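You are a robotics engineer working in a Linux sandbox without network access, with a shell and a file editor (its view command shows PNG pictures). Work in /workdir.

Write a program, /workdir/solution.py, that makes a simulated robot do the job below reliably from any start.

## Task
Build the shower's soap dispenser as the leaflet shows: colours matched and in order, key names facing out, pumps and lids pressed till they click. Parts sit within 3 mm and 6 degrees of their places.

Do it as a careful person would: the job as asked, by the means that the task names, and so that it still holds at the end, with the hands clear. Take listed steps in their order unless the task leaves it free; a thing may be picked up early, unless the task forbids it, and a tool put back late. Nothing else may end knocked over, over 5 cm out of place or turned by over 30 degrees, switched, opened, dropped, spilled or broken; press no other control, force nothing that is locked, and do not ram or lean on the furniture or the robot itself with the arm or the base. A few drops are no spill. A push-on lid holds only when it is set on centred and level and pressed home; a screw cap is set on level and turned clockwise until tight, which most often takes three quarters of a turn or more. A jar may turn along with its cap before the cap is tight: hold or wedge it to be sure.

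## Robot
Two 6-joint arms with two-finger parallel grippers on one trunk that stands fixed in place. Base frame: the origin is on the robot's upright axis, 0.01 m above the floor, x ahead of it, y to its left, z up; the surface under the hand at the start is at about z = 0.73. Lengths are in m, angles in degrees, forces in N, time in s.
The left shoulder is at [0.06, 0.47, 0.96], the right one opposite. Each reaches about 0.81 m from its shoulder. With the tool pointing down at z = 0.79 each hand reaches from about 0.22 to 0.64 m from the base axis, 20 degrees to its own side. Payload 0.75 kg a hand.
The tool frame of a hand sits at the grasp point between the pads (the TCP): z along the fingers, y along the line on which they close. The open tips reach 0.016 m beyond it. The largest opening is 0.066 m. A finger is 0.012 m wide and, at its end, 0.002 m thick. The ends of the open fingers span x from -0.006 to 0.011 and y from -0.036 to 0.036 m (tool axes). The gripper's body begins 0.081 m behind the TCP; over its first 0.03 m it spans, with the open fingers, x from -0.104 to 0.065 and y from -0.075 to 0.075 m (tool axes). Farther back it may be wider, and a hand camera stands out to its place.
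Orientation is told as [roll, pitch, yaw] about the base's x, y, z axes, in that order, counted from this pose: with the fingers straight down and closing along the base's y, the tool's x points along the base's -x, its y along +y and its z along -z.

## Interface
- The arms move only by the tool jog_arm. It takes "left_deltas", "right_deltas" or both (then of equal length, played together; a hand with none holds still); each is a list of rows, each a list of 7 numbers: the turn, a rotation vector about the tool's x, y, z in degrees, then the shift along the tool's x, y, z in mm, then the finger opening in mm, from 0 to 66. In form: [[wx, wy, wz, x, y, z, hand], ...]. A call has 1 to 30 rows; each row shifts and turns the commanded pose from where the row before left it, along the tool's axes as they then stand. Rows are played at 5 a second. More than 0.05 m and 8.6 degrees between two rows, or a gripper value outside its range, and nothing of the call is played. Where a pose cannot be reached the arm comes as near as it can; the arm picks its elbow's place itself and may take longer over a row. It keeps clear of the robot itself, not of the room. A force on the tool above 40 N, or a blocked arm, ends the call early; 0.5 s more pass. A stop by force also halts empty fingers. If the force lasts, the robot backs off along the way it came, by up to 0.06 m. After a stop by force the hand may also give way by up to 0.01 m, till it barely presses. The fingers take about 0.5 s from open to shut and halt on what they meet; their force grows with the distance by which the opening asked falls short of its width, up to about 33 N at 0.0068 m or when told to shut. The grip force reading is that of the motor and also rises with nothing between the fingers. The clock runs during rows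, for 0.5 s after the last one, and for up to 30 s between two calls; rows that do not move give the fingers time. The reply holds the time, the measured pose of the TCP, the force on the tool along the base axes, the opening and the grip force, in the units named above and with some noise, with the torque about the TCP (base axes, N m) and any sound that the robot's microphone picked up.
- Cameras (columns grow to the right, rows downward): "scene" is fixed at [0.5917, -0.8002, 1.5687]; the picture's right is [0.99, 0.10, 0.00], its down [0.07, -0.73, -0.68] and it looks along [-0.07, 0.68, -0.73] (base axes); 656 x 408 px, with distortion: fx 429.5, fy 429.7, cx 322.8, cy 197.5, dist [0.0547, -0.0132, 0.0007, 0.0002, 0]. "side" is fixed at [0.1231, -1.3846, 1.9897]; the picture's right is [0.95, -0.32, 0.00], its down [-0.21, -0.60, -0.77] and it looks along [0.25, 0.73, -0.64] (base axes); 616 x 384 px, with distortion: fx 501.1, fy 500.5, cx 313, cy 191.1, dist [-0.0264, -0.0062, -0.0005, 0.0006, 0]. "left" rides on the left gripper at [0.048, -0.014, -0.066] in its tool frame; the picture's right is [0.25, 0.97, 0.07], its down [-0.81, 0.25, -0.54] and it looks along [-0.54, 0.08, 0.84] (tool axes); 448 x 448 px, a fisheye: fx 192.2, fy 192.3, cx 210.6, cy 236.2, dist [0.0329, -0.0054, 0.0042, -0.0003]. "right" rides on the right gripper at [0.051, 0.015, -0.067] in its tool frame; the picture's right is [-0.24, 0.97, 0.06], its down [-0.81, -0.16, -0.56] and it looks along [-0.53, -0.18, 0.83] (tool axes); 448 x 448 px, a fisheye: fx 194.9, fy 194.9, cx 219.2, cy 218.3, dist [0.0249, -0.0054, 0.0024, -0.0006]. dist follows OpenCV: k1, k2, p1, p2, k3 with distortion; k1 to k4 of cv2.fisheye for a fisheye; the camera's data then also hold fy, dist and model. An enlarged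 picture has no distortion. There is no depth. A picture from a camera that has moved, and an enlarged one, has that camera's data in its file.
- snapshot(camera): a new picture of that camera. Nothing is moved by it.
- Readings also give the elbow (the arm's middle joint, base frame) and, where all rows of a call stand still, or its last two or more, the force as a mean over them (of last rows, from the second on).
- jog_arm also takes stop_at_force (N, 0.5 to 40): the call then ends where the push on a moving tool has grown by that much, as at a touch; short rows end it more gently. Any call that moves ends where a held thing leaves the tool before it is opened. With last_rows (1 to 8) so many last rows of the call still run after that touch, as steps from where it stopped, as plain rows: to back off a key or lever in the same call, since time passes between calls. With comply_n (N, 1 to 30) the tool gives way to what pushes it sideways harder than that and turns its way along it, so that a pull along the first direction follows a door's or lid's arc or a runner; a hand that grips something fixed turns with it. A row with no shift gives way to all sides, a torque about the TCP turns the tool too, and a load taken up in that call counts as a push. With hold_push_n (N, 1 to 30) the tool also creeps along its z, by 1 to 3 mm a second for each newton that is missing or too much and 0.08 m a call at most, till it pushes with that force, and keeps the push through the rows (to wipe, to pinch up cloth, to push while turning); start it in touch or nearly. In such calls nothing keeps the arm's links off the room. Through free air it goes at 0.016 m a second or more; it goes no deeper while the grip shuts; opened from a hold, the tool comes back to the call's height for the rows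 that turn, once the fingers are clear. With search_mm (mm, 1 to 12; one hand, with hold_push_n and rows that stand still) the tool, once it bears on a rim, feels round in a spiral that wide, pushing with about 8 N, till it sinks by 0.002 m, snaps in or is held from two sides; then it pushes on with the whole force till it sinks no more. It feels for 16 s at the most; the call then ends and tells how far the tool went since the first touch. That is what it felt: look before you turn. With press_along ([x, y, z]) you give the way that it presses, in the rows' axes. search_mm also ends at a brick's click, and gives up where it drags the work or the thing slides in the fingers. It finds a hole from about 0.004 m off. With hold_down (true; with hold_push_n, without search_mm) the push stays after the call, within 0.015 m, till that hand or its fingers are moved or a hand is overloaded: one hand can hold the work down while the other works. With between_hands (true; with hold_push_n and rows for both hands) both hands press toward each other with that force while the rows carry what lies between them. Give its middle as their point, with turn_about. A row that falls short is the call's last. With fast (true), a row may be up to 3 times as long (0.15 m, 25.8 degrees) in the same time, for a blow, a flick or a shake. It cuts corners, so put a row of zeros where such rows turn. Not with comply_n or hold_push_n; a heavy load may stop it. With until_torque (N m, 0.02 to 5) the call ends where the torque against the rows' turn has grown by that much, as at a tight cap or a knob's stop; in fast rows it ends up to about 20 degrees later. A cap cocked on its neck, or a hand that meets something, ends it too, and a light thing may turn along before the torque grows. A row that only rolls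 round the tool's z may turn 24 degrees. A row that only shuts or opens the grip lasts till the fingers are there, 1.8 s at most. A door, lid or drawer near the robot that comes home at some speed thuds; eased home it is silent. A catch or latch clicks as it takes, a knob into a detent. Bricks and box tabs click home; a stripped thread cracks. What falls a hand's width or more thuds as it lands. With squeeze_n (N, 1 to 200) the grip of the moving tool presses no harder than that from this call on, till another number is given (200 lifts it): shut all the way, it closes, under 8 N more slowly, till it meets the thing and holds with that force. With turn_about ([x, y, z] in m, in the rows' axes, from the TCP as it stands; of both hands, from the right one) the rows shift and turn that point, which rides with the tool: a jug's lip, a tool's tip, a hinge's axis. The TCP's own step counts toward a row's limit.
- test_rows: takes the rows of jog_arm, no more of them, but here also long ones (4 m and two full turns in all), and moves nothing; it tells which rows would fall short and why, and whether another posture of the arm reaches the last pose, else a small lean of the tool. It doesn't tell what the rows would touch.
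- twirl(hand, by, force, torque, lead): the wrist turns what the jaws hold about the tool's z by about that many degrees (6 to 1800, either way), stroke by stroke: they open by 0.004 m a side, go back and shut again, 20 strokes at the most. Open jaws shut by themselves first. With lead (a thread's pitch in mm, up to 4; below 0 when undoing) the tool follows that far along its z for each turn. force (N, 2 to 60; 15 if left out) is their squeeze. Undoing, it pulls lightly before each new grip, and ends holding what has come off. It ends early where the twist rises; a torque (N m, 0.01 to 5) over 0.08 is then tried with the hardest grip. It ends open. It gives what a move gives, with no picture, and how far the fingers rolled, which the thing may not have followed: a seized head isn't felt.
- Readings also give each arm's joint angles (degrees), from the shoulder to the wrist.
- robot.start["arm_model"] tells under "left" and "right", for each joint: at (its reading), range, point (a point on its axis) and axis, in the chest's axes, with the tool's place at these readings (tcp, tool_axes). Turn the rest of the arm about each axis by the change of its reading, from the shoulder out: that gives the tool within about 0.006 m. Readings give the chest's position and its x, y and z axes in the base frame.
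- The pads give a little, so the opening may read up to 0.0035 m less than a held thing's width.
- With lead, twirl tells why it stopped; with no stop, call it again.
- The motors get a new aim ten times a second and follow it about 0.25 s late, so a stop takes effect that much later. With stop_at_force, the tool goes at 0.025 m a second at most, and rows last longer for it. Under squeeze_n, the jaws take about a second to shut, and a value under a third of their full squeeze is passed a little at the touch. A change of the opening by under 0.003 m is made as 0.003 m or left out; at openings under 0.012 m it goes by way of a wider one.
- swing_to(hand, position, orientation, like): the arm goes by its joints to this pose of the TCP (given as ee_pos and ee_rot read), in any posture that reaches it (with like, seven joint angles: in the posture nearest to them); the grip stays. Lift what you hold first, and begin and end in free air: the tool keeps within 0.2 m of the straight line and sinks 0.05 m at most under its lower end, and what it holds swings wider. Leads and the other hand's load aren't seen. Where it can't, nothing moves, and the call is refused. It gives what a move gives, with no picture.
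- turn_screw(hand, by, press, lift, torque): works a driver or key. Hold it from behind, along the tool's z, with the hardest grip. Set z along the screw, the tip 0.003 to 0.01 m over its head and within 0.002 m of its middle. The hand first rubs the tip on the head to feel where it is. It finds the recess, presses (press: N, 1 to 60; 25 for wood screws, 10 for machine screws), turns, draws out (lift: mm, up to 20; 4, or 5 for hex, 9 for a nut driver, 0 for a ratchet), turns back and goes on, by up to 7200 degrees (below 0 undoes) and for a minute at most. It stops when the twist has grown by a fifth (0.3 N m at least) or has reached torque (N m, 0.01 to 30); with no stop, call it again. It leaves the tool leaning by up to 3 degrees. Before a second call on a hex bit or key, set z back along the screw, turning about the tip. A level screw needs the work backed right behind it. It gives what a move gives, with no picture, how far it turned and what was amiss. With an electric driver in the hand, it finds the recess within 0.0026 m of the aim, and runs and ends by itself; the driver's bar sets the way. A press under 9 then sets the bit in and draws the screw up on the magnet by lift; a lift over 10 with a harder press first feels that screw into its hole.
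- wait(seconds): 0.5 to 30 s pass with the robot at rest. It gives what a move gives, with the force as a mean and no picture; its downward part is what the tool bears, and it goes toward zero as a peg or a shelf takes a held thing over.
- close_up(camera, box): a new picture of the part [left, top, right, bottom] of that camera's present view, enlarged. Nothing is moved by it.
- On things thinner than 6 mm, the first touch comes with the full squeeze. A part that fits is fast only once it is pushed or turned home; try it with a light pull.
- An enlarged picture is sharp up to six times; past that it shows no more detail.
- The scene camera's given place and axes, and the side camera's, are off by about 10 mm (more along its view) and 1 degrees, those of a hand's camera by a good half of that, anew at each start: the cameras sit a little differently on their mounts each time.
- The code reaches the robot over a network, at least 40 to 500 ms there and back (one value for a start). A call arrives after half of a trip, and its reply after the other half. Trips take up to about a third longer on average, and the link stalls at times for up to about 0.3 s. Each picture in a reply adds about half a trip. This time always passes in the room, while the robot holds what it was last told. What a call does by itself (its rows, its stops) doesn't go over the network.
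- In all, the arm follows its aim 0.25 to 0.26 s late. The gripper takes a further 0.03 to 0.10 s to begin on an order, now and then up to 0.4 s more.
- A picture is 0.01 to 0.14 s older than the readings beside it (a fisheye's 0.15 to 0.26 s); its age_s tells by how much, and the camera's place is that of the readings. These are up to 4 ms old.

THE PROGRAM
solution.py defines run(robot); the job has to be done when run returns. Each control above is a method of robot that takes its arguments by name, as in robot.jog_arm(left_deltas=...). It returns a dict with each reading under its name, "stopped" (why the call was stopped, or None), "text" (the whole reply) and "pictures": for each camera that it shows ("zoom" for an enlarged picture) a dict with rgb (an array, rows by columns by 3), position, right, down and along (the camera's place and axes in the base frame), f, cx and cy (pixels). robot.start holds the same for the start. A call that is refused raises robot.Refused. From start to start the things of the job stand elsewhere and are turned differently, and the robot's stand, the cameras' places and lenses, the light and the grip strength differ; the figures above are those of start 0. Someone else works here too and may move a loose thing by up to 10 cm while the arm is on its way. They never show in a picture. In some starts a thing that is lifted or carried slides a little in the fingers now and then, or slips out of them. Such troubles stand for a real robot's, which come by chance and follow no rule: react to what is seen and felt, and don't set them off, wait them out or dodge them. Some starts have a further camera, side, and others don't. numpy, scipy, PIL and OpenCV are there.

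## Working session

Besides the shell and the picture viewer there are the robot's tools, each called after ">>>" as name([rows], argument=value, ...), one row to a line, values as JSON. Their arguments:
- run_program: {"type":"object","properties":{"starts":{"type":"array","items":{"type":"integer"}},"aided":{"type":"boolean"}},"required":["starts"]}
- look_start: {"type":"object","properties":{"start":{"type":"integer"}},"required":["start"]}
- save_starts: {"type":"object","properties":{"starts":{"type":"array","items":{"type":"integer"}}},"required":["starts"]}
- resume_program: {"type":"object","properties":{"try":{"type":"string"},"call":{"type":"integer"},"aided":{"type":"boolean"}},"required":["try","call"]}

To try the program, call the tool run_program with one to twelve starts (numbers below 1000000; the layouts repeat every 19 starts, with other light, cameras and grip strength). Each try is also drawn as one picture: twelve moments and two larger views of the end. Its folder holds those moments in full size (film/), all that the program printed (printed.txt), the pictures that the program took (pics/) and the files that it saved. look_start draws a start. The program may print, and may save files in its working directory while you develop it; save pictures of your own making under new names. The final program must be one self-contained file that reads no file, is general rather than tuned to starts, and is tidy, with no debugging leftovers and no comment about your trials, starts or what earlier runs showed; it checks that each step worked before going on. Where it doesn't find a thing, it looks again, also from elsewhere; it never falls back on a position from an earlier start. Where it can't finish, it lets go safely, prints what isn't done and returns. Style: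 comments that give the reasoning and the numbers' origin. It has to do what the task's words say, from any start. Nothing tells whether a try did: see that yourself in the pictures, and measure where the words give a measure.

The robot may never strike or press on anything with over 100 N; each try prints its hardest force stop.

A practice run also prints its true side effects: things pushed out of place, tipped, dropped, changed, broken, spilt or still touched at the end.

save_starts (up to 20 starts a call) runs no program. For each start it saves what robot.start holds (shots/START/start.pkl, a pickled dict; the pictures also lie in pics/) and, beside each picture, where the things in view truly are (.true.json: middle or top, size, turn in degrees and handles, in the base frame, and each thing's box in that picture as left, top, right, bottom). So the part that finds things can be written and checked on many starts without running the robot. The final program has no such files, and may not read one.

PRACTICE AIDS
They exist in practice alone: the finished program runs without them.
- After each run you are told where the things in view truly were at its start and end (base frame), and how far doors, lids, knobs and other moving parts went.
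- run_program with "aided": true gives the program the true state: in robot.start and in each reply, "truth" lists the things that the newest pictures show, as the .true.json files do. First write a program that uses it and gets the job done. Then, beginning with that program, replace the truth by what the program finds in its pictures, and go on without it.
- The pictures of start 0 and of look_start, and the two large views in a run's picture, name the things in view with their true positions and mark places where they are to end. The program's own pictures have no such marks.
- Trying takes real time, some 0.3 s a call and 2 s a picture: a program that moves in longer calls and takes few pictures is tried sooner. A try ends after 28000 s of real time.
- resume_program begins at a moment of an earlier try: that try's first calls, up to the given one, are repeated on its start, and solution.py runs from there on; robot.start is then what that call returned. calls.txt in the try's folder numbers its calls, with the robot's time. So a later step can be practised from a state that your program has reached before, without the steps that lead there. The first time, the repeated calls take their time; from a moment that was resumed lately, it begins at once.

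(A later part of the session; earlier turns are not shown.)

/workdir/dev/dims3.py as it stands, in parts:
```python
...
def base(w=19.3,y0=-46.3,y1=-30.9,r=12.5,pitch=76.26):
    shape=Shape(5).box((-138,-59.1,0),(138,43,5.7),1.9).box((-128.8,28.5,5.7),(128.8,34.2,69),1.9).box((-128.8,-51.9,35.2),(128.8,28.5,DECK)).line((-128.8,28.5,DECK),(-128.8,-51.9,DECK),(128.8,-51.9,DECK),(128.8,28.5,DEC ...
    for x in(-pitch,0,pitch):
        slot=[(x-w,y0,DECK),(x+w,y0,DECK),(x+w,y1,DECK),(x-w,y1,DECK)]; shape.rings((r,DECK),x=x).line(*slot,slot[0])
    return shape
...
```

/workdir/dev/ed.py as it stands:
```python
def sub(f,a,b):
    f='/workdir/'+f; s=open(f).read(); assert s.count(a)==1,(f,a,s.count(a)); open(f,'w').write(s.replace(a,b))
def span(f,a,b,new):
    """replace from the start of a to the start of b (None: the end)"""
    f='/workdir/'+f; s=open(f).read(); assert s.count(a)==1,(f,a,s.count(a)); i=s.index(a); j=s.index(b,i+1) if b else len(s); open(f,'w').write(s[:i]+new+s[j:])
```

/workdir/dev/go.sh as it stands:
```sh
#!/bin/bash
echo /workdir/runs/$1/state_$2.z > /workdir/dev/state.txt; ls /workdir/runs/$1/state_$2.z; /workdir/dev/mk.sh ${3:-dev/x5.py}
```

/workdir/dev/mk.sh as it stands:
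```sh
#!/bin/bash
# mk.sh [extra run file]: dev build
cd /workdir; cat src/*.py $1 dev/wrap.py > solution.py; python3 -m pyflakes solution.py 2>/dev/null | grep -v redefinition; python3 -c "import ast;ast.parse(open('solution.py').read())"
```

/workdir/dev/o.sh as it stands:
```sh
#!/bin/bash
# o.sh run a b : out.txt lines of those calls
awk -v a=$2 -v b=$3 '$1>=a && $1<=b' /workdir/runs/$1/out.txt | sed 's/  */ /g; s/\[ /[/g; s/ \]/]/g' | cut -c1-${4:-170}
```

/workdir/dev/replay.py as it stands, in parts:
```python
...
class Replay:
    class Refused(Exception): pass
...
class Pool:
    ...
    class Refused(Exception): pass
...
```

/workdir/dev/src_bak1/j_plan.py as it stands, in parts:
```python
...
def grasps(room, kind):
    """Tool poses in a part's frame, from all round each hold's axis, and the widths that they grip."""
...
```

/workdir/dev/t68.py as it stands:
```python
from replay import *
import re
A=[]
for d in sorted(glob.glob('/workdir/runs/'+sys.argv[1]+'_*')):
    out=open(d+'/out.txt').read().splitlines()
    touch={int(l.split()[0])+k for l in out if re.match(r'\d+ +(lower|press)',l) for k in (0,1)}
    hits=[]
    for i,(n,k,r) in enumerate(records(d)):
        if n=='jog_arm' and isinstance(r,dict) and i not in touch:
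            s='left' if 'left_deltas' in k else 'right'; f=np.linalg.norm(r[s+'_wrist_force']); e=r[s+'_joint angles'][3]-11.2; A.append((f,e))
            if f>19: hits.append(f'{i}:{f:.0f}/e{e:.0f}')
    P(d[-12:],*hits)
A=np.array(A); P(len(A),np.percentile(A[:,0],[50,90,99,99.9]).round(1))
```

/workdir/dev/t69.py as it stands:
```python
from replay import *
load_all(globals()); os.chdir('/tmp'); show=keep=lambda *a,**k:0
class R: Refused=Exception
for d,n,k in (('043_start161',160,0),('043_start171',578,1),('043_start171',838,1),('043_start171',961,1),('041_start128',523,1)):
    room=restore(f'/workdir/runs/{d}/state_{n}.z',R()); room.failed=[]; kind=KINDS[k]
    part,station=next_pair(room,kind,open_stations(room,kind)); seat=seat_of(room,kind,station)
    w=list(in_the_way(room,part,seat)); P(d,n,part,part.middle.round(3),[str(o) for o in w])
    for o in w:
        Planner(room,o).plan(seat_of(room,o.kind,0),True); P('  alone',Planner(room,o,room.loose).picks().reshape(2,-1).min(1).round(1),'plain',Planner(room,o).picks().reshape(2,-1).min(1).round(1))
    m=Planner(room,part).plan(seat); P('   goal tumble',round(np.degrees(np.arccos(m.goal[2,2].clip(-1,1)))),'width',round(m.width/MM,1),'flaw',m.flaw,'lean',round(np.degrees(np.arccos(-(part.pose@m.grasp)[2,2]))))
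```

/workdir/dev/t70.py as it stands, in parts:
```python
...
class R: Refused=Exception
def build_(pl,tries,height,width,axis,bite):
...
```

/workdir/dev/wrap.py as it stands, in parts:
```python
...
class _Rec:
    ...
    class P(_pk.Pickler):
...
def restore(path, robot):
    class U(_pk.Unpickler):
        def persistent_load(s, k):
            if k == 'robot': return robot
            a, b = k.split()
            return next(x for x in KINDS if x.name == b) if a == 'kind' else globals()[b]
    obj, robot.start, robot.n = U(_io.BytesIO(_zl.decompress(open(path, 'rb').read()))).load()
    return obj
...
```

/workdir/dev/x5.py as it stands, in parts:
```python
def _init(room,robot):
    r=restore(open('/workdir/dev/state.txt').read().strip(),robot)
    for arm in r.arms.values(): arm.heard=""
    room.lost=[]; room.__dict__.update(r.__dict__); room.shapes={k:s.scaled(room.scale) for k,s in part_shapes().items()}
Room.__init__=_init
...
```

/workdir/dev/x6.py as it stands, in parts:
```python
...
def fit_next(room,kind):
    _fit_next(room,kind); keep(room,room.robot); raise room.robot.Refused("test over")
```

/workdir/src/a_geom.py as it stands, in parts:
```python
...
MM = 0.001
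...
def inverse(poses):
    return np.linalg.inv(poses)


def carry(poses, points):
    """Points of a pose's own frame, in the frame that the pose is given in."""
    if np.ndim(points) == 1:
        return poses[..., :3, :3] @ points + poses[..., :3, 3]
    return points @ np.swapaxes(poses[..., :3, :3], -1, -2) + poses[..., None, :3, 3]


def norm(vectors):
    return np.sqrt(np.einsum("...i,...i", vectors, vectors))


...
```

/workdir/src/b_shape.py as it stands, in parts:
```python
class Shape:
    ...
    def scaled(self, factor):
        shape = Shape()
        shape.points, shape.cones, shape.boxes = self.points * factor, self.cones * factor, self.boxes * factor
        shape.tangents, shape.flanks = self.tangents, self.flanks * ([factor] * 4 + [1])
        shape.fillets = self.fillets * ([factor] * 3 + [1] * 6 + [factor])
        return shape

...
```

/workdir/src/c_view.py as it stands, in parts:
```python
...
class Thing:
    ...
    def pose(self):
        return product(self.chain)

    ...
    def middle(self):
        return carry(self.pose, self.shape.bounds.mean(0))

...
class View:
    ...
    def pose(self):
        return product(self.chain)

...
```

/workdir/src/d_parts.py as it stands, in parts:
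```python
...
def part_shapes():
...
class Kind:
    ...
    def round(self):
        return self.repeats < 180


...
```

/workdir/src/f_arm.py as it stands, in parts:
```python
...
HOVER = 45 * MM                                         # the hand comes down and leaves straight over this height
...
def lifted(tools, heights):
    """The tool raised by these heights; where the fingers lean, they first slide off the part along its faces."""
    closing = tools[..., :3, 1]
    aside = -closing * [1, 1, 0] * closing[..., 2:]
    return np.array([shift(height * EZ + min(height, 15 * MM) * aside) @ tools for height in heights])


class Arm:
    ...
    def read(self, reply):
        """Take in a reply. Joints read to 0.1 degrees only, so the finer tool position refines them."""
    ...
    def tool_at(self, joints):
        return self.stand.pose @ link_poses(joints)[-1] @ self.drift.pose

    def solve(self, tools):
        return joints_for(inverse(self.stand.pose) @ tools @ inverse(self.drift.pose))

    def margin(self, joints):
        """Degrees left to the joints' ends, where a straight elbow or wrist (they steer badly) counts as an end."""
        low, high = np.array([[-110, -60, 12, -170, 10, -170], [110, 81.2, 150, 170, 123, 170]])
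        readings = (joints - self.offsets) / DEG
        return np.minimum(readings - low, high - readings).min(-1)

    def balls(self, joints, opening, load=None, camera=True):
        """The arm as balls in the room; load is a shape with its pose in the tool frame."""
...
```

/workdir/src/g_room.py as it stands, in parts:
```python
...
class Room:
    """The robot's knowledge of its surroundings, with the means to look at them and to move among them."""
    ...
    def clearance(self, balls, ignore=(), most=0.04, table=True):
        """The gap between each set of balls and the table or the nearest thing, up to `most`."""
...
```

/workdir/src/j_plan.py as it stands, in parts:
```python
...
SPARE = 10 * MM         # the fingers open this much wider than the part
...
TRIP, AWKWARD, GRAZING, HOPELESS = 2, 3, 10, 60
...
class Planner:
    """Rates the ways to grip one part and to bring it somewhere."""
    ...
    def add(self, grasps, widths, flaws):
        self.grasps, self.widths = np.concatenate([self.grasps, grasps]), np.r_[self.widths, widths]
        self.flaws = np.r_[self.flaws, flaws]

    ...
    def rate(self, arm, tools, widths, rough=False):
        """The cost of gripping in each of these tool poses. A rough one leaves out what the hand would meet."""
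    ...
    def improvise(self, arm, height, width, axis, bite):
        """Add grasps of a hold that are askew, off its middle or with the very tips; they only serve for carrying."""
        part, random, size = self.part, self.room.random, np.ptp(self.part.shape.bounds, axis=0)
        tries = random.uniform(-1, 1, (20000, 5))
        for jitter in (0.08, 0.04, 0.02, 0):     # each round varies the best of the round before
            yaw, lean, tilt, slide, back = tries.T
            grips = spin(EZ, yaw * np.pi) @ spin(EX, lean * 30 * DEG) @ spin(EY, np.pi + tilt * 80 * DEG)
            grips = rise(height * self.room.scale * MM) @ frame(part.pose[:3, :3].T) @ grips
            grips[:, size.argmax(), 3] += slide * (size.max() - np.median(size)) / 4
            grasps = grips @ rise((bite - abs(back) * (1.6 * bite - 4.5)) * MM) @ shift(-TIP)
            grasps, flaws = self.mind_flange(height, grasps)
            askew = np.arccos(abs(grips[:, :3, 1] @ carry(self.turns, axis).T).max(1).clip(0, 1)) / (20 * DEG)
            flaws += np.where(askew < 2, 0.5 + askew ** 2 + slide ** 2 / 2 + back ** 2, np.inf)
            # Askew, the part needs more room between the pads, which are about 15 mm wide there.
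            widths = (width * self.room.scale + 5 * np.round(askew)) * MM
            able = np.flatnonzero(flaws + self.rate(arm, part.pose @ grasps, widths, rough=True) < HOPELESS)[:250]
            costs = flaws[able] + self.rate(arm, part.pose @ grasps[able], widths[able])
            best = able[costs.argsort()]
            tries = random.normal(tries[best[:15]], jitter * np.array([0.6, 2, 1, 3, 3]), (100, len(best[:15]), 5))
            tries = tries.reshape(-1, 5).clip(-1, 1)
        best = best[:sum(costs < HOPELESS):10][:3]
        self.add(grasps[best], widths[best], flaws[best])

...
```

```bash
cd /workdir/dev; cat > t71.py <<'E'
exec(open('t70.py').read().split("for d,n in")[0])
for d,n in (('043_start161',160),('043_start161',295),('035_start142',161)):
    room=restore(f'/workdir/runs/{d}/state_{n}.z',R()); room.failed=[]
    part=min(room.loose,key=lambda p:norm(p.middle[:2]-[.609,.031])); pl=Planner(room,part,room.loose); rnd=room.random
    P(d,'in base',(carry(inverse(room.base.pose),part.middle)/MM).round(),'axis',(room.base.pose[:3,:3].T@part.pose[:3,2]).round(2))
    for arm in pl.arms:
      for hold in part.kind.holds:
       for rep in range(4 if arm.side=='left' and hold[1]<40 else 1):
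        tries=rnd.uniform(-1,1,(20000,5)); hist=[]
        for k in range(16):
            g,w,f,a=build_(pl,tries,*hold)
            able=np.flatnonzero(f+pl.rate(arm,part.pose@g,w,True)<60)[:250]
            if not len(able): break
            c=f[able]+pl.rate(arm,part.pose@g[able],w[able]); best=able[c.argsort()]; hist.append(round(c.min(),1)); j=best[0]; tj=tries[j]
            el=tries[best[:40]]; A,B,C=el[rnd.integers(len(el),size=(3,1000))]
            tries=np.vstack([el,rnd.normal(A+0.6*(B-C),0.01)]).clip(-1,1)
        else:
            q=arm.solve(lifted(part.pose@g[j],[0,HOVER/2,HOVER])); b=arm.balls(q,w[j]+SPARE); gg=room.clearance(b[:,:,None],room.loose); h,i=np.unravel_index(gg.argmin(),gg.shape)
            P(arm.side,hold[1],hist[::3],(tj*[180,30,80,1,1]).round(1),'askew',round(a[j]*20),'margin',arm.margin(q).round(),'gap',(gg.min(1)/MM).round(1),(carry(inverse(arm.tool_at(q[h])),b[h,i,:3])/MM).round())
E
python3 t71.py | sed 's/  */ /g'
```

```text
043_start161 in base [-68. 90. 19.] axis [ 0.77 0.64 -0. ]
left 38.1 [51.7, 32.8, 9.9, 9.5, 9.5, 9.5] [148. 29.5 31.7 -0. 1. ] askew 23 margin [0. 2. 0.] gap [0.6 1.6 1.6] [-15. 44. -45.]
left 38.1 [43.2, 10.7, 9.9, 9.8, 9.8, 9.8] [-21.8 -26.4 -28.4 0.1 -0.9] askew 33 margin [0. 3. 5.] gap [-0.1 0. 0. ] [ 50. -21. -68.]
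left 38.1 [62.2, 26.9, 9.6, 9.5, 9.5, 9.4] [148.2 30. 31.6 -0.1 1. ] askew 23 margin [0. 2. 0.] gap [0.9 1.5 1.5] [-27. 0. -94.]
left 38.1 [41.3, 11.5, 10.1, 10.0, 9.9, 9.9] [-20.9 -27.1 -28.2 -0. 1. ] askew 33 margin [1. 4. 6.] gap [0.1 0.2 0.2] [ -1. 0. -163.]
left 49.5 [91.6, 80.8, 69.2, 65.6, 63.7, 61.9] [ -7.6 -8.9 -34.7 1. 0.7] askew 40 margin [0. 3. 5.] gap [-7.8 -8.2 -8.2] [ 18. 41. -94.]
right 38.1 [223.3, 136.1, 109.2, 105.0, 104.6, 104.6] [ 76.8 -28.6 -41. 1. -1. ] askew 38 margin [0. 4. 7.] gap [-15. -11.4 -9.8] [ 15. 47. -58.]
right 49.5 [122.0, 86.4, 74.7, 71.5, 70.5, 70.2] [ 12.9 29.4 -37.9 1. -1. ] askew 34 margin [0. 4. 6.] gap [-9.4 -9.1 -2.9] [ 57. 9. -77.]
043_start161 in base [-50. 80. 20.] axis [0.5 0.87 0. ]
left 38.1 [75.5, 59.5, 33.8, 26.8, 23.6, 22.0] [-32.4 -28.4 -32.4 -0.5 -1. ] askew 5 margin [0. 3. 5.] gap [-1.7 -1.7 -1.7] [ 5. -3. -127.]
left 38.1 [80.9, 58.4, 42.8, 29.9, 25.4, 23.1] [-33. -28.5 -32.9 -0.4 1. ] askew 5 margin [0. 3. 5.] gap [-1.9 -1.9 -1.9] [ 44. -17. -83.]
left 38.1 [77.0, 54.3, 47.7, 31.0, 25.0, 24.3] [-32.3 -28.6 -33. 0. -1. ] askew 5 margin [0. 3. 5.] gap [-2.2 -0.8 -0.8] [ 19. 21. -94.]
left 38.1 [71.7, 57.7, 28.0, 26.3, 22.8, 22.2] [-30.6 -29.6 -31.4 -0.6 1. ] askew 7 margin [0. 3. 5.] gap [-1.7 -1.3 -1.3] [ 19. 21. -94.]
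left 49.5 [112.4, 98.6, 94.6, 94.6, 94.4, 94.2] [-153. 27.2 14.4 -0.8 0.9] askew 36 margin [1. 6. 7.] gap [-14.5 -11.4 -11. ] [-14. -52. -45.]
right 38.1 [91.3, 64.2, 59.3, 55.7, 55.4, 55.2] [-179.3 -22.8 32.2 1. 1. ] askew 35 margin [0. 4. 6.] gap [-7. -0.3 12.5] [ -3. 62. -94.]
right 49.5 [83.9, 70.0, 62.7, 62.1, 62.1, 61.9] [-166.5 -11.8 36.9 0.1 -1. ] askew 40 margin [0. 4. 6.] gap [-8.8 -1.7 16.7] [ -9. -47. -21.]
035_start142 in base [-66. 92. 19.] axis [0.77 0.64 0. ]
left 38.1 [43.8, 10.1, 9.4, 9.1, 9.1, 9.1] [147.2 28.5 32.2 -0.3 1. ] askew 23 margin [0. 2. 0.] gap [1. 3.1 3.1] [-15. 43. -45.]
left 38.1 [72.6, 37.3, 10.5, 9.4, 9.1, 9.1] [147. 28.1 32.5 -0.1 -1. ] askew 22 margin [0. 2. 0.] gap [0.8 3.5 3.5] [-15. 43. -45.]
left 38.1 [54.7, 33.9, 10.6, 10.4, 10.3, 10.3] [-19.6 -27.6 -27.8 -0.3 1. ] askew 34 margin [0. 4. 6.] gap [-0.1 0. 0. ] [ -1. -0. -163.]
left 38.1 [51.8, 20.1, 9.5, 9.2, 9.1, 9.1] [147. 28. 32.6 -0. 1. ] askew 22 margin [0. 2. 0.] gap [0.7 3.7 3.7] [-15. 43. -45.]
left 49.5 [93.0, 87.8, 80.8, 61.4, 59.2, 58.3] [ -7.2 -9.5 -33.9 1. -0.9] askew 40 margin [0. 3. 5.] gap [-6.9 -7.6 -7.5] [ -1. -0. -163.]
right 38.1 [297.1, 169.9, 115.3, 113.9, 112.8, 112.8] [-105.1 28. 38.1 1. 1. ] askew 40 margin [0. 4. 7.] gap [-16.3 -12.6 -9.4] [-26. -62. -94.]
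right 49.5 [91.5, 77.1, 59.4, 50.2, 50.2, 48.3] [ 16.7 24.7 -40. 1. -1. ] askew 28 margin [0. 4. 6.] gap [-6. -4.5 2.3] [ 63. 16. -87.]
```

```bash
cd /workdir/dev; python3 - <<'E'
from ed import *
sub('src/j_plan.py','for jitter in (0.08, 0.04, 0.02, 0):     # each round varies the best of the round before','for _ in range(10):     # differential evolution: each round mixes the best of the round before')
span('src/j_plan.py','            costs = flaws[able] + self.rate','        self.add(grasps[best]','''            if not len(able):
                return
            costs = flaws[able] + self.rate(arm, part.pose @ grasps[able], widths[able])
            best = able[costs.argsort()]
            start, plus, minus = tries[random.choice(best[:40], (3, 1000))]
            tries = np.vstack([tries[best[:40]], random.normal(start + 0.6 * (plus - minus), 0.01).clip(-1, 1)])
        best = best[:sum(costs < HOPELESS):20][:3]
''')
E
sed -i 's/room.lost=\[\]; /room.lost=[]; room.failed=[]; /' x5.py x6.py; python3 t69.py; cd ..; cat > dev/x7.py <<'E'
def _init(room,robot):
    r=restore(open('/workdir/dev/state.txt').read().strip(),robot)
    for arm in r.arms.values(): arm.heard=""
    room.lost=[]; room.failed=[]; room.__dict__.update(r.__dict__); room.shapes={k:s.scaled(room.scale) for k,s in part_shapes().items()}
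    room.random=np.random.default_rng()
Room.__init__=_init
def survey(room): pass
_put_aside=put_aside
def put_aside(room,part):
    _put_aside(room,part)
    if part.kind.name=='pump': raise room.robot.Refused("test over")
E
dev/go.sh 043_start161 160 dev/x7.py
```

```text
043_start161 160 grey pump [ 0.476 -0.432  0.755] ['grey pump']
plan grey pump 17.5 moves 2 left grip 38 [10.1  1.1]
  alone [ 9.9 60. ] plain [10.1 60. ]
plan grey pump 3.9 moves 1 right grip 31 [0.4 1.5]
   goal tumble 0 width 38.7 flaw 0.0 lean 40
043_start171 578 blue valve [ 0.745 -0.31   0.741] []
plan blue valve 3.3 moves 1 right grip 11 [0.8 0.5]
   goal tumble 0 width 12.9 flaw 0.0 lean 40
043_start171 838 blue valve [ 0.479 -0.377  0.739] []
plan blue valve 6.2 moves 2 right grip 42 [0.7 0.4]
   goal tumble 66 width 23.0 flaw 0.5 lean 28
043_start171 961 blue valve [ 0.383 -0.079  0.739] []
plan blue valve 6.8 moves 2 right grip 24 [1.1 0.3]
   goal tumble 66 width 23.0 flaw 0.5 lean 27
041_start128 523 blue valve [ 0.476 -0.099  0.741] []
plan blue valve 8.7 moves 2 right grip 27 [2.2 0.9]
   goal tumble 66 width 24.2 flaw 0.5 lean 8
/workdir/runs/043_start161/state_160.z
```

>>> resume_program(try="043_start161", call=160)

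```text
start 161: the program ran to its end; ended at 570 s after 37 calls; force stops 0; side effects: none; picture: runs/044_start161/film.png
truly, at the start (base frame, m): check valve middle [0.555, -0.181, 0.75], turned -29.0 degrees; green push key middle [0.449, 0.326, 0.757], turned 133.0 degrees; green soap tank middle [0.651, 0.248, 0.784], turned 129.0 degrees; filling strainer middle [0.55, -0.459, 0.756], turned 35.0 degrees; check valve middle [0.472, 0.392, 0.75], turned 41.0 degrees; orange push key middle [0.485, -0.246, 0.757], turned 137.0 degrees; orange soap tank middle [0.592, -0.042, 0.784], turned -45.0 degrees; filling strainer middle [0.621, -0.303, 0.756], turned 1.0 degrees; check valve middle [0.413, -0.292, 0.75], turned -4.0 degrees; purple push key middle [0.529, -0.31, 0.757], turned -20.0 degrees; purple soap tank middle [0.685, 0.364, 0.784], turned 95.0 degrees; filling strainer middle [0.54, 0.468, 0.756], turned 60.0 degrees; lock bar middle [0.384, -0.081, 0.745], turned -112.0 degrees; soap pump middle [0.609, 0.031, 0.757], turned 121.0 degrees; green tank lid middle [0.494, 0.209, 0.752], turned 55.0 degrees; soap pump middle [0.476, -0.43, 0.757], turned 145.0 degrees
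truly, at the end (base frame, m): check valve middle [0.555, -0.181, 0.75], turned -29.0 degrees; green push key middle [0.449, 0.326, 0.757], turned 133.0 degrees; green soap tank middle [0.651, 0.248, 0.784], turned 129.0 degrees; filling strainer middle [0.55, -0.459, 0.756], turned 35.0 degrees; check valve middle [0.472, 0.392, 0.75], turned 41.0 degrees; orange push key middle [0.485, -0.246, 0.757], turned 137.0 degrees; orange soap tank middle [0.592, -0.042, 0.784], turned -45.0 degrees; filling strainer middle [0.621, -0.303, 0.756], turned 1.0 degrees; check valve middle [0.413, -0.292, 0.75], turned -4.0 degrees; purple push key middle [0.529, -0.31, 0.757], turned -20.0 degrees; purple soap tank middle [0.685, 0.364, 0.784], turned 95.0 degrees; filling strainer middle [0.54, 0.468, 0.756], turned 60.0 degrees; lock bar middle [0.384, -0.081, 0.745], turned -112.0 degrees; soap pump middle [0.401, 0.102, 0.757], turned 143.0 degrees; green tank lid middle [0.494, 0.209, 0.752], turned 55.0 degrees; soap pump middle [0.476, -0.43, 0.757], turned 145.0 degrees
Not done, since test over. Steps left: pump, valve, key, tank, strainer, lid, bar.
calls 197 wall 75 in calls 63 cpu 12 clock 570 MB 155
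```

```bash
cd /workdir; dev/o.sh 044_start161 160 900 150 | grep -v lower; cd dev; python3 t68.py 044 | head -1
```

```text
160 plan grey pump 17.2 moves 2 left grip 38 [9.9 1.1]
167 grey pump found [-0.1 0.1 0. 0.5 2. -0.9] 0.86
175 grip [0.6 0.1 1.2] [0.2 0.3 -0.5 0.9 0.3 1.3] -7.5
178 best fit grey pump [0.83 0.85 0.85 0.86 0.85 0.85 0.86] [1.5 -0.6 -2.2 -1. -1.7 0.9]
178 plan grey pump 7.7 moves 2 left grip 38 [0. 1.3]
182 hold grey pump 0.84
194 Not done, since test over. Steps left: pump, valve, key, tank, strainer, lid, bar.
197 calls 197 wall 75 in calls 63 cpu 12 clock 570 MB 155
044_start161
```

```bash
cd /workdir; dev/go.sh 043_start171 578 dev/x6.py
```

```text
/workdir/runs/043_start171/state_578.z
```

>>> resume_program(try="043_start171", call=578)

```text
start 171: the program ran to its end; ended at 1538 s after 101 calls; force stops 0; side effects: none; picture: runs/045_start171/film.png
truly, at the start (base frame, m): check valve middle [0.509, -0.376, 0.743], turned 137.0 degrees; green push key middle [0.731, -0.217, 0.749], turned -32.0 degrees; green soap tank middle [0.68, 0.129, 0.775], turned 11.0 degrees; filling strainer middle [0.661, -0.06, 0.749], turned -77.0 degrees; check valve middle [0.478, 0.133, 0.743], turned 5.0 degrees; orange push key middle [0.571, -0.405, 0.749], turned -166.0 degrees; orange soap tank middle [0.339, 0.461, 0.775], turned -77.0 degrees; filling strainer middle [0.518, 0.301, 0.749], turned 22.0 degrees; check valve middle [0.742, -0.31, 0.743], turned 40.0 degrees; purple push key middle [0.525, -0.251, 0.749], turned 19.0 degrees; purple soap tank middle [0.556, 0.178, 0.775], turned 2.0 degrees; filling strainer middle [0.748, -0.423, 0.749], turned -36.0 degrees; lock bar middle [0.452, -0.091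, 0.737], turned -72.0 degrees; soap pump middle [0.457, 0.234, 0.749], turned -122.0 degrees; green tank lid middle [0.34, 0.127, 0.745], turned -88.0 degrees; soap pump middle [0.667, -0.138, 0.749], turned 157.0 degrees
truly, at the end (base frame, m): check valve middle [0.509, -0.376, 0.743], turned 137.0 degrees; green push key middle [0.356, 0.017, 0.749], turned -66.0 degrees; green soap tank middle [0.68, 0.129, 0.775], turned 11.0 degrees; filling strainer middle [0.642, -0.482, 0.749], turned -169.0 degrees; check valve middle [0.504, 0.067, 0.815], turned 100.0 degrees; orange push key middle [0.571, -0.405, 0.749], turned -166.0 degrees; orange soap tank middle [0.339, 0.461, 0.775], turned -77.0 degrees; filling strainer middle [0.518, 0.301, 0.749], turned 22.0 degrees; check valve middle [0.541, -0.079, 0.815], turned 41.0 degrees; purple push key middle [0.525, -0.251, 0.749], turned 19.0 degrees; purple soap tank middle [0.556, 0.178, 0.775], turned 2.0 degrees; filling strainer middle [0.748, -0.423, 0.749], turned -36.0 degrees; lock bar middle [0.594, 0.393, 0.737], turned -67.0 degrees; soap pump middle [0.522, -0.006, 0.787], turned 176.0 degrees; green tank lid middle [0.34, 0.127, 0.745], turned -88.0 degrees; soap pump middle [0.541, -0.079, 0.787], turned 117.0 degrees
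Not done, since test over. Steps left: valve, key, tank, strainer, lid, bar.
calls 679 wall 151 in calls 145 cpu 7 clock 1538 MB 167
```

```bash
cd /workdir; dev/o.sh 045_start171 578 1900 150 | grep -v lower; dev/go.sh 043_start171 838 dev/x6.py
```

```text
578 plan blue valve 3.3 moves 1 right grip 11 [0.8 0.5]
588 blue valve found [-0. -0.1 -0. 0.3 0.1 0.9] 0.81
591 grip [1. -0.3 0.4] [-0.1 -0.3 0.1 0.7 0.4 0.8] -1.7
593 hold blue valve 0.7
593 best fit blue valve [0.69 0.54 0.71 0.7 0.72 0.69 0.62] [-0.4 -0.4 -9.1 2.1 -0.1 -0.7]
597 hold blue valve 0.63
597 best fit blue valve [0.61 0.71 0.61 0.63 0.64 0.69 0.67] [0.6 0.3 -5.8 -0.2 0.1 0.1]
604 look [0.5 1.4 -0. -3. -1.3 44.6] moved [-0.4 0.8 0.4 0.9 0.3 -1.9] [0.69, 0.6] 0.93
604 best fit blue valve [0.69 0.69 0.68 0.71 0.72 0.7 0.69] [-0. -0. 1.4 0. -0. 0.]
607 look [0.3 -0.5 0. -0.6 -1.5 11.] moved [-0.3 -0.6 0.2 -0.2 -0.1 0.1] [0.79, 0.72] 0.9
614 over [-0.1 -0. -0.2 -0.3 -0.7 11.1]
623 over [0.2 -0. 0.2 -0.1 -0.1 10.9]
631 over [0.1 0. -0. 0.3 -1.3 11.2]
636 look [-1.5 4. 0. -1.6 2.1 13.9] moved [-0.3 3.7 0.3 0.1 -0. 0.2] [0.73, 0.62] 0.92
639 over [-0.2 0.1 0.1 0.8 0.6 11.5]
643 over [0.2 -0.1 -0.2 0.2 -0.3 11.2]
651 over [0. 0.1 0.2 -0.8 2.6 11.2]
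655 look [-3.6 3.6 0. -0.9 -3.5 10.8] moved [0.6 8.3 -0.7 0.4 0.2 -0.1] [0.77, 0.66] 0.93
658 over [-0.1 0.1 0.4 -0.7 0.6 10.5]
666 over [-0.2 0.3 -0.3 0.6 -0.4 12.]
673 look [-0.3 0.1 0. -0.1 -0. -0.] moved [-0.3 0.1 0. -0. 0.1 -0.] [0.85, 0.73] 0.94
673 sits blue valve [-0.3 0.1 0. -0.1 -0. -0.]
673 Not done, since test over. Steps left: valve, key, tank, strainer, lid, bar.
679 calls 679 wall 151 in calls 145 cpu 7 clock 1538 MB 167
/workdir/runs/043_start171/state_838.z
```

>>> resume_program(try="043_start171", call=838)

```text
start 171: the program ran to its end; ended at 2038 s after 64 calls; force stops 0; side effects: none; picture: runs/046_start171/film.png
truly, at the start (base frame, m): check valve middle [0.509, -0.376, 0.743], turned 137.0 degrees; green push key middle [0.731, -0.217, 0.749], turned -32.0 degrees; green soap tank middle [0.68, 0.129, 0.775], turned 11.0 degrees; filling strainer middle [0.661, -0.06, 0.749], turned -77.0 degrees; check valve middle [0.478, 0.133, 0.743], turned 5.0 degrees; orange push key middle [0.571, -0.405, 0.749], turned -166.0 degrees; orange soap tank middle [0.339, 0.461, 0.775], turned -77.0 degrees; filling strainer middle [0.518, 0.301, 0.749], turned 22.0 degrees; check valve middle [0.742, -0.31, 0.743], turned 40.0 degrees; purple push key middle [0.525, -0.251, 0.749], turned 19.0 degrees; purple soap tank middle [0.556, 0.178, 0.775], turned 2.0 degrees; filling strainer middle [0.748, -0.423, 0.749], turned -36.0 degrees; lock bar middle [0.452, -0.091, 0.737], turned -72.0 degrees; soap pump middle [0.457, 0.234, 0.749], turned -122.0 degrees; green tank lid middle [0.34, 0.127, 0.745], turned -88.0 degrees; soap pump middle [0.667, -0.138, 0.749], turned 157.0 degrees
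truly, at the end (base frame, m): check valve middle [0.541, -0.079, 0.815], turned 175.0 degrees; green push key middle [0.356, 0.017, 0.749], turned -66.0 degrees; green soap tank middle [0.68, 0.129, 0.775], turned 11.0 degrees; filling strainer middle [0.642, -0.482, 0.749], turned -169.0 degrees; check valve middle [0.504, 0.067, 0.815], turned 100.0 degrees; orange push key middle [0.571, -0.405, 0.749], turned -166.0 degrees; orange soap tank middle [0.339, 0.461, 0.775], turned -77.0 degrees; filling strainer middle [0.518, 0.301, 0.749], turned 22.0 degrees; check valve middle [0.524, -0.004, 0.821], turned 87.0 degrees; purple push key middle [0.525, -0.251, 0.749], turned 19.0 degrees; purple soap tank middle [0.556, 0.178, 0.775], turned 2.0 degrees; filling strainer middle [0.748, -0.423, 0.749], turned -36.0 degrees; lock bar middle [0.594, 0.393, 0.737], turned -67.0 degrees; soap pump middle [0.522, -0.006, 0.787], turned 176.0 degrees; green tank lid middle [0.34, 0.127, 0.745], turned -88.0 degrees; soap pump middle [0.541, -0.079, 0.787], turned 117.0 degrees
! Setback: the blue valve is not where it was 843
Not done, since test over. Steps left: key, tank, strainer, lid, bar.
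calls 902 wall 99 in calls 91 cpu 9 clock 2037 MB 196
```

```bash
cd /workdir; dev/o.sh 046_start171 578 1900 150 | grep -v lower
```

```text
838 plan blue valve 6.2 moves 2 right grip 42 [0.7 0.4]
843 ! Setback: the blue valve is not where it was 843
859 identify blue 0.98 [0.512 -0.379 0.728] ['right', 'scene'] [(0.83, 'valve', 0, 0), (0.46, 'valve', 118, 171), (0.45, 'valve', 118, -175), (0.44, '
859 plan blue valve 2.9 moves 1 right grip 12 [0.6 0.3]
866 blue valve found [-0.2 0. 0. 0.2 0. 1.5] 0.85
870 grip [-0. 0.7 -0.1] [-0.2 -0.1 -0.5 0.2 1.1 -0.2] -1.8
872 hold blue valve 0.63
872 best fit blue valve [0.64 0.67 0.66 0.69 0.64 0.67 0.69] [0.2 0.1 -6.4 1.3 -1.4 -1.2]
876 hold blue valve 0.7
876 best fit blue valve [0.71 0.72 0.71 0.73 0.71 0.74 0.71] [-0.7 -0.6 2.8 0. -0.1 0.2]
883 look [0.3 0.4 0. -1.8 0.2 47.7] moved [-0.2 0.3 0.1 0.9 0.3 -2.3] [0.73, 0.74] 0.89
886 look [0.3 -0.1 0. -0.5 1.1 13.5] moved [-0.1 0.2 0.1 0.8 0.3 -1.9] [0.69, 0.7] 0.88
889 over [0.2 -0.1 -0.4 0.2 0.4 11.1]
896 look [-0.3 0.2 -0. -0.5 -0.3 0.] moved [-0.4 0.1 0. -0.2 -0.4 0.] [0.81, 0.82] 0.86
896 sits blue valve [-0.3 0.2 -0. -0.5 -0.3 0.]
896 Not done, since test over. Steps left: key, tank, strainer, lid, bar.
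902 calls 902 wall 99 in calls 91 cpu 9 clock 2037 MB 196
```

```bash
cd /workdir && ls && wc -l src/*.py && cat dev/mk.sh && dev/mk.sh && python -m pyflakes solution.py | head -20
```

```text
dev
old
pics
runs
shots
solution.py
src
start0
    86 src/a_geom.py
   153 src/b_shape.py
   271 src/c_view.py
   130 src/d_parts.py
    61 src/e_kin.py
   203 src/f_arm.py
   209 src/g_room.py
   100 src/h_calib.py
   240 src/i_find.py
   236 src/j_plan.py
   367 src/k_hand.py
   153 src/l_job.py
  2209 total
#!/bin/bash
# mk.sh [extra run file]: dev build
cd /workdir; cat src/*.py $1 dev/wrap.py > solution.py; python3 -m pyflakes solution.py 2>/dev/null | grep -v redefinition; python3 -c "import ast;ast.parse(open('solution.py').read())"
python3.13: No module named pyflakes
```

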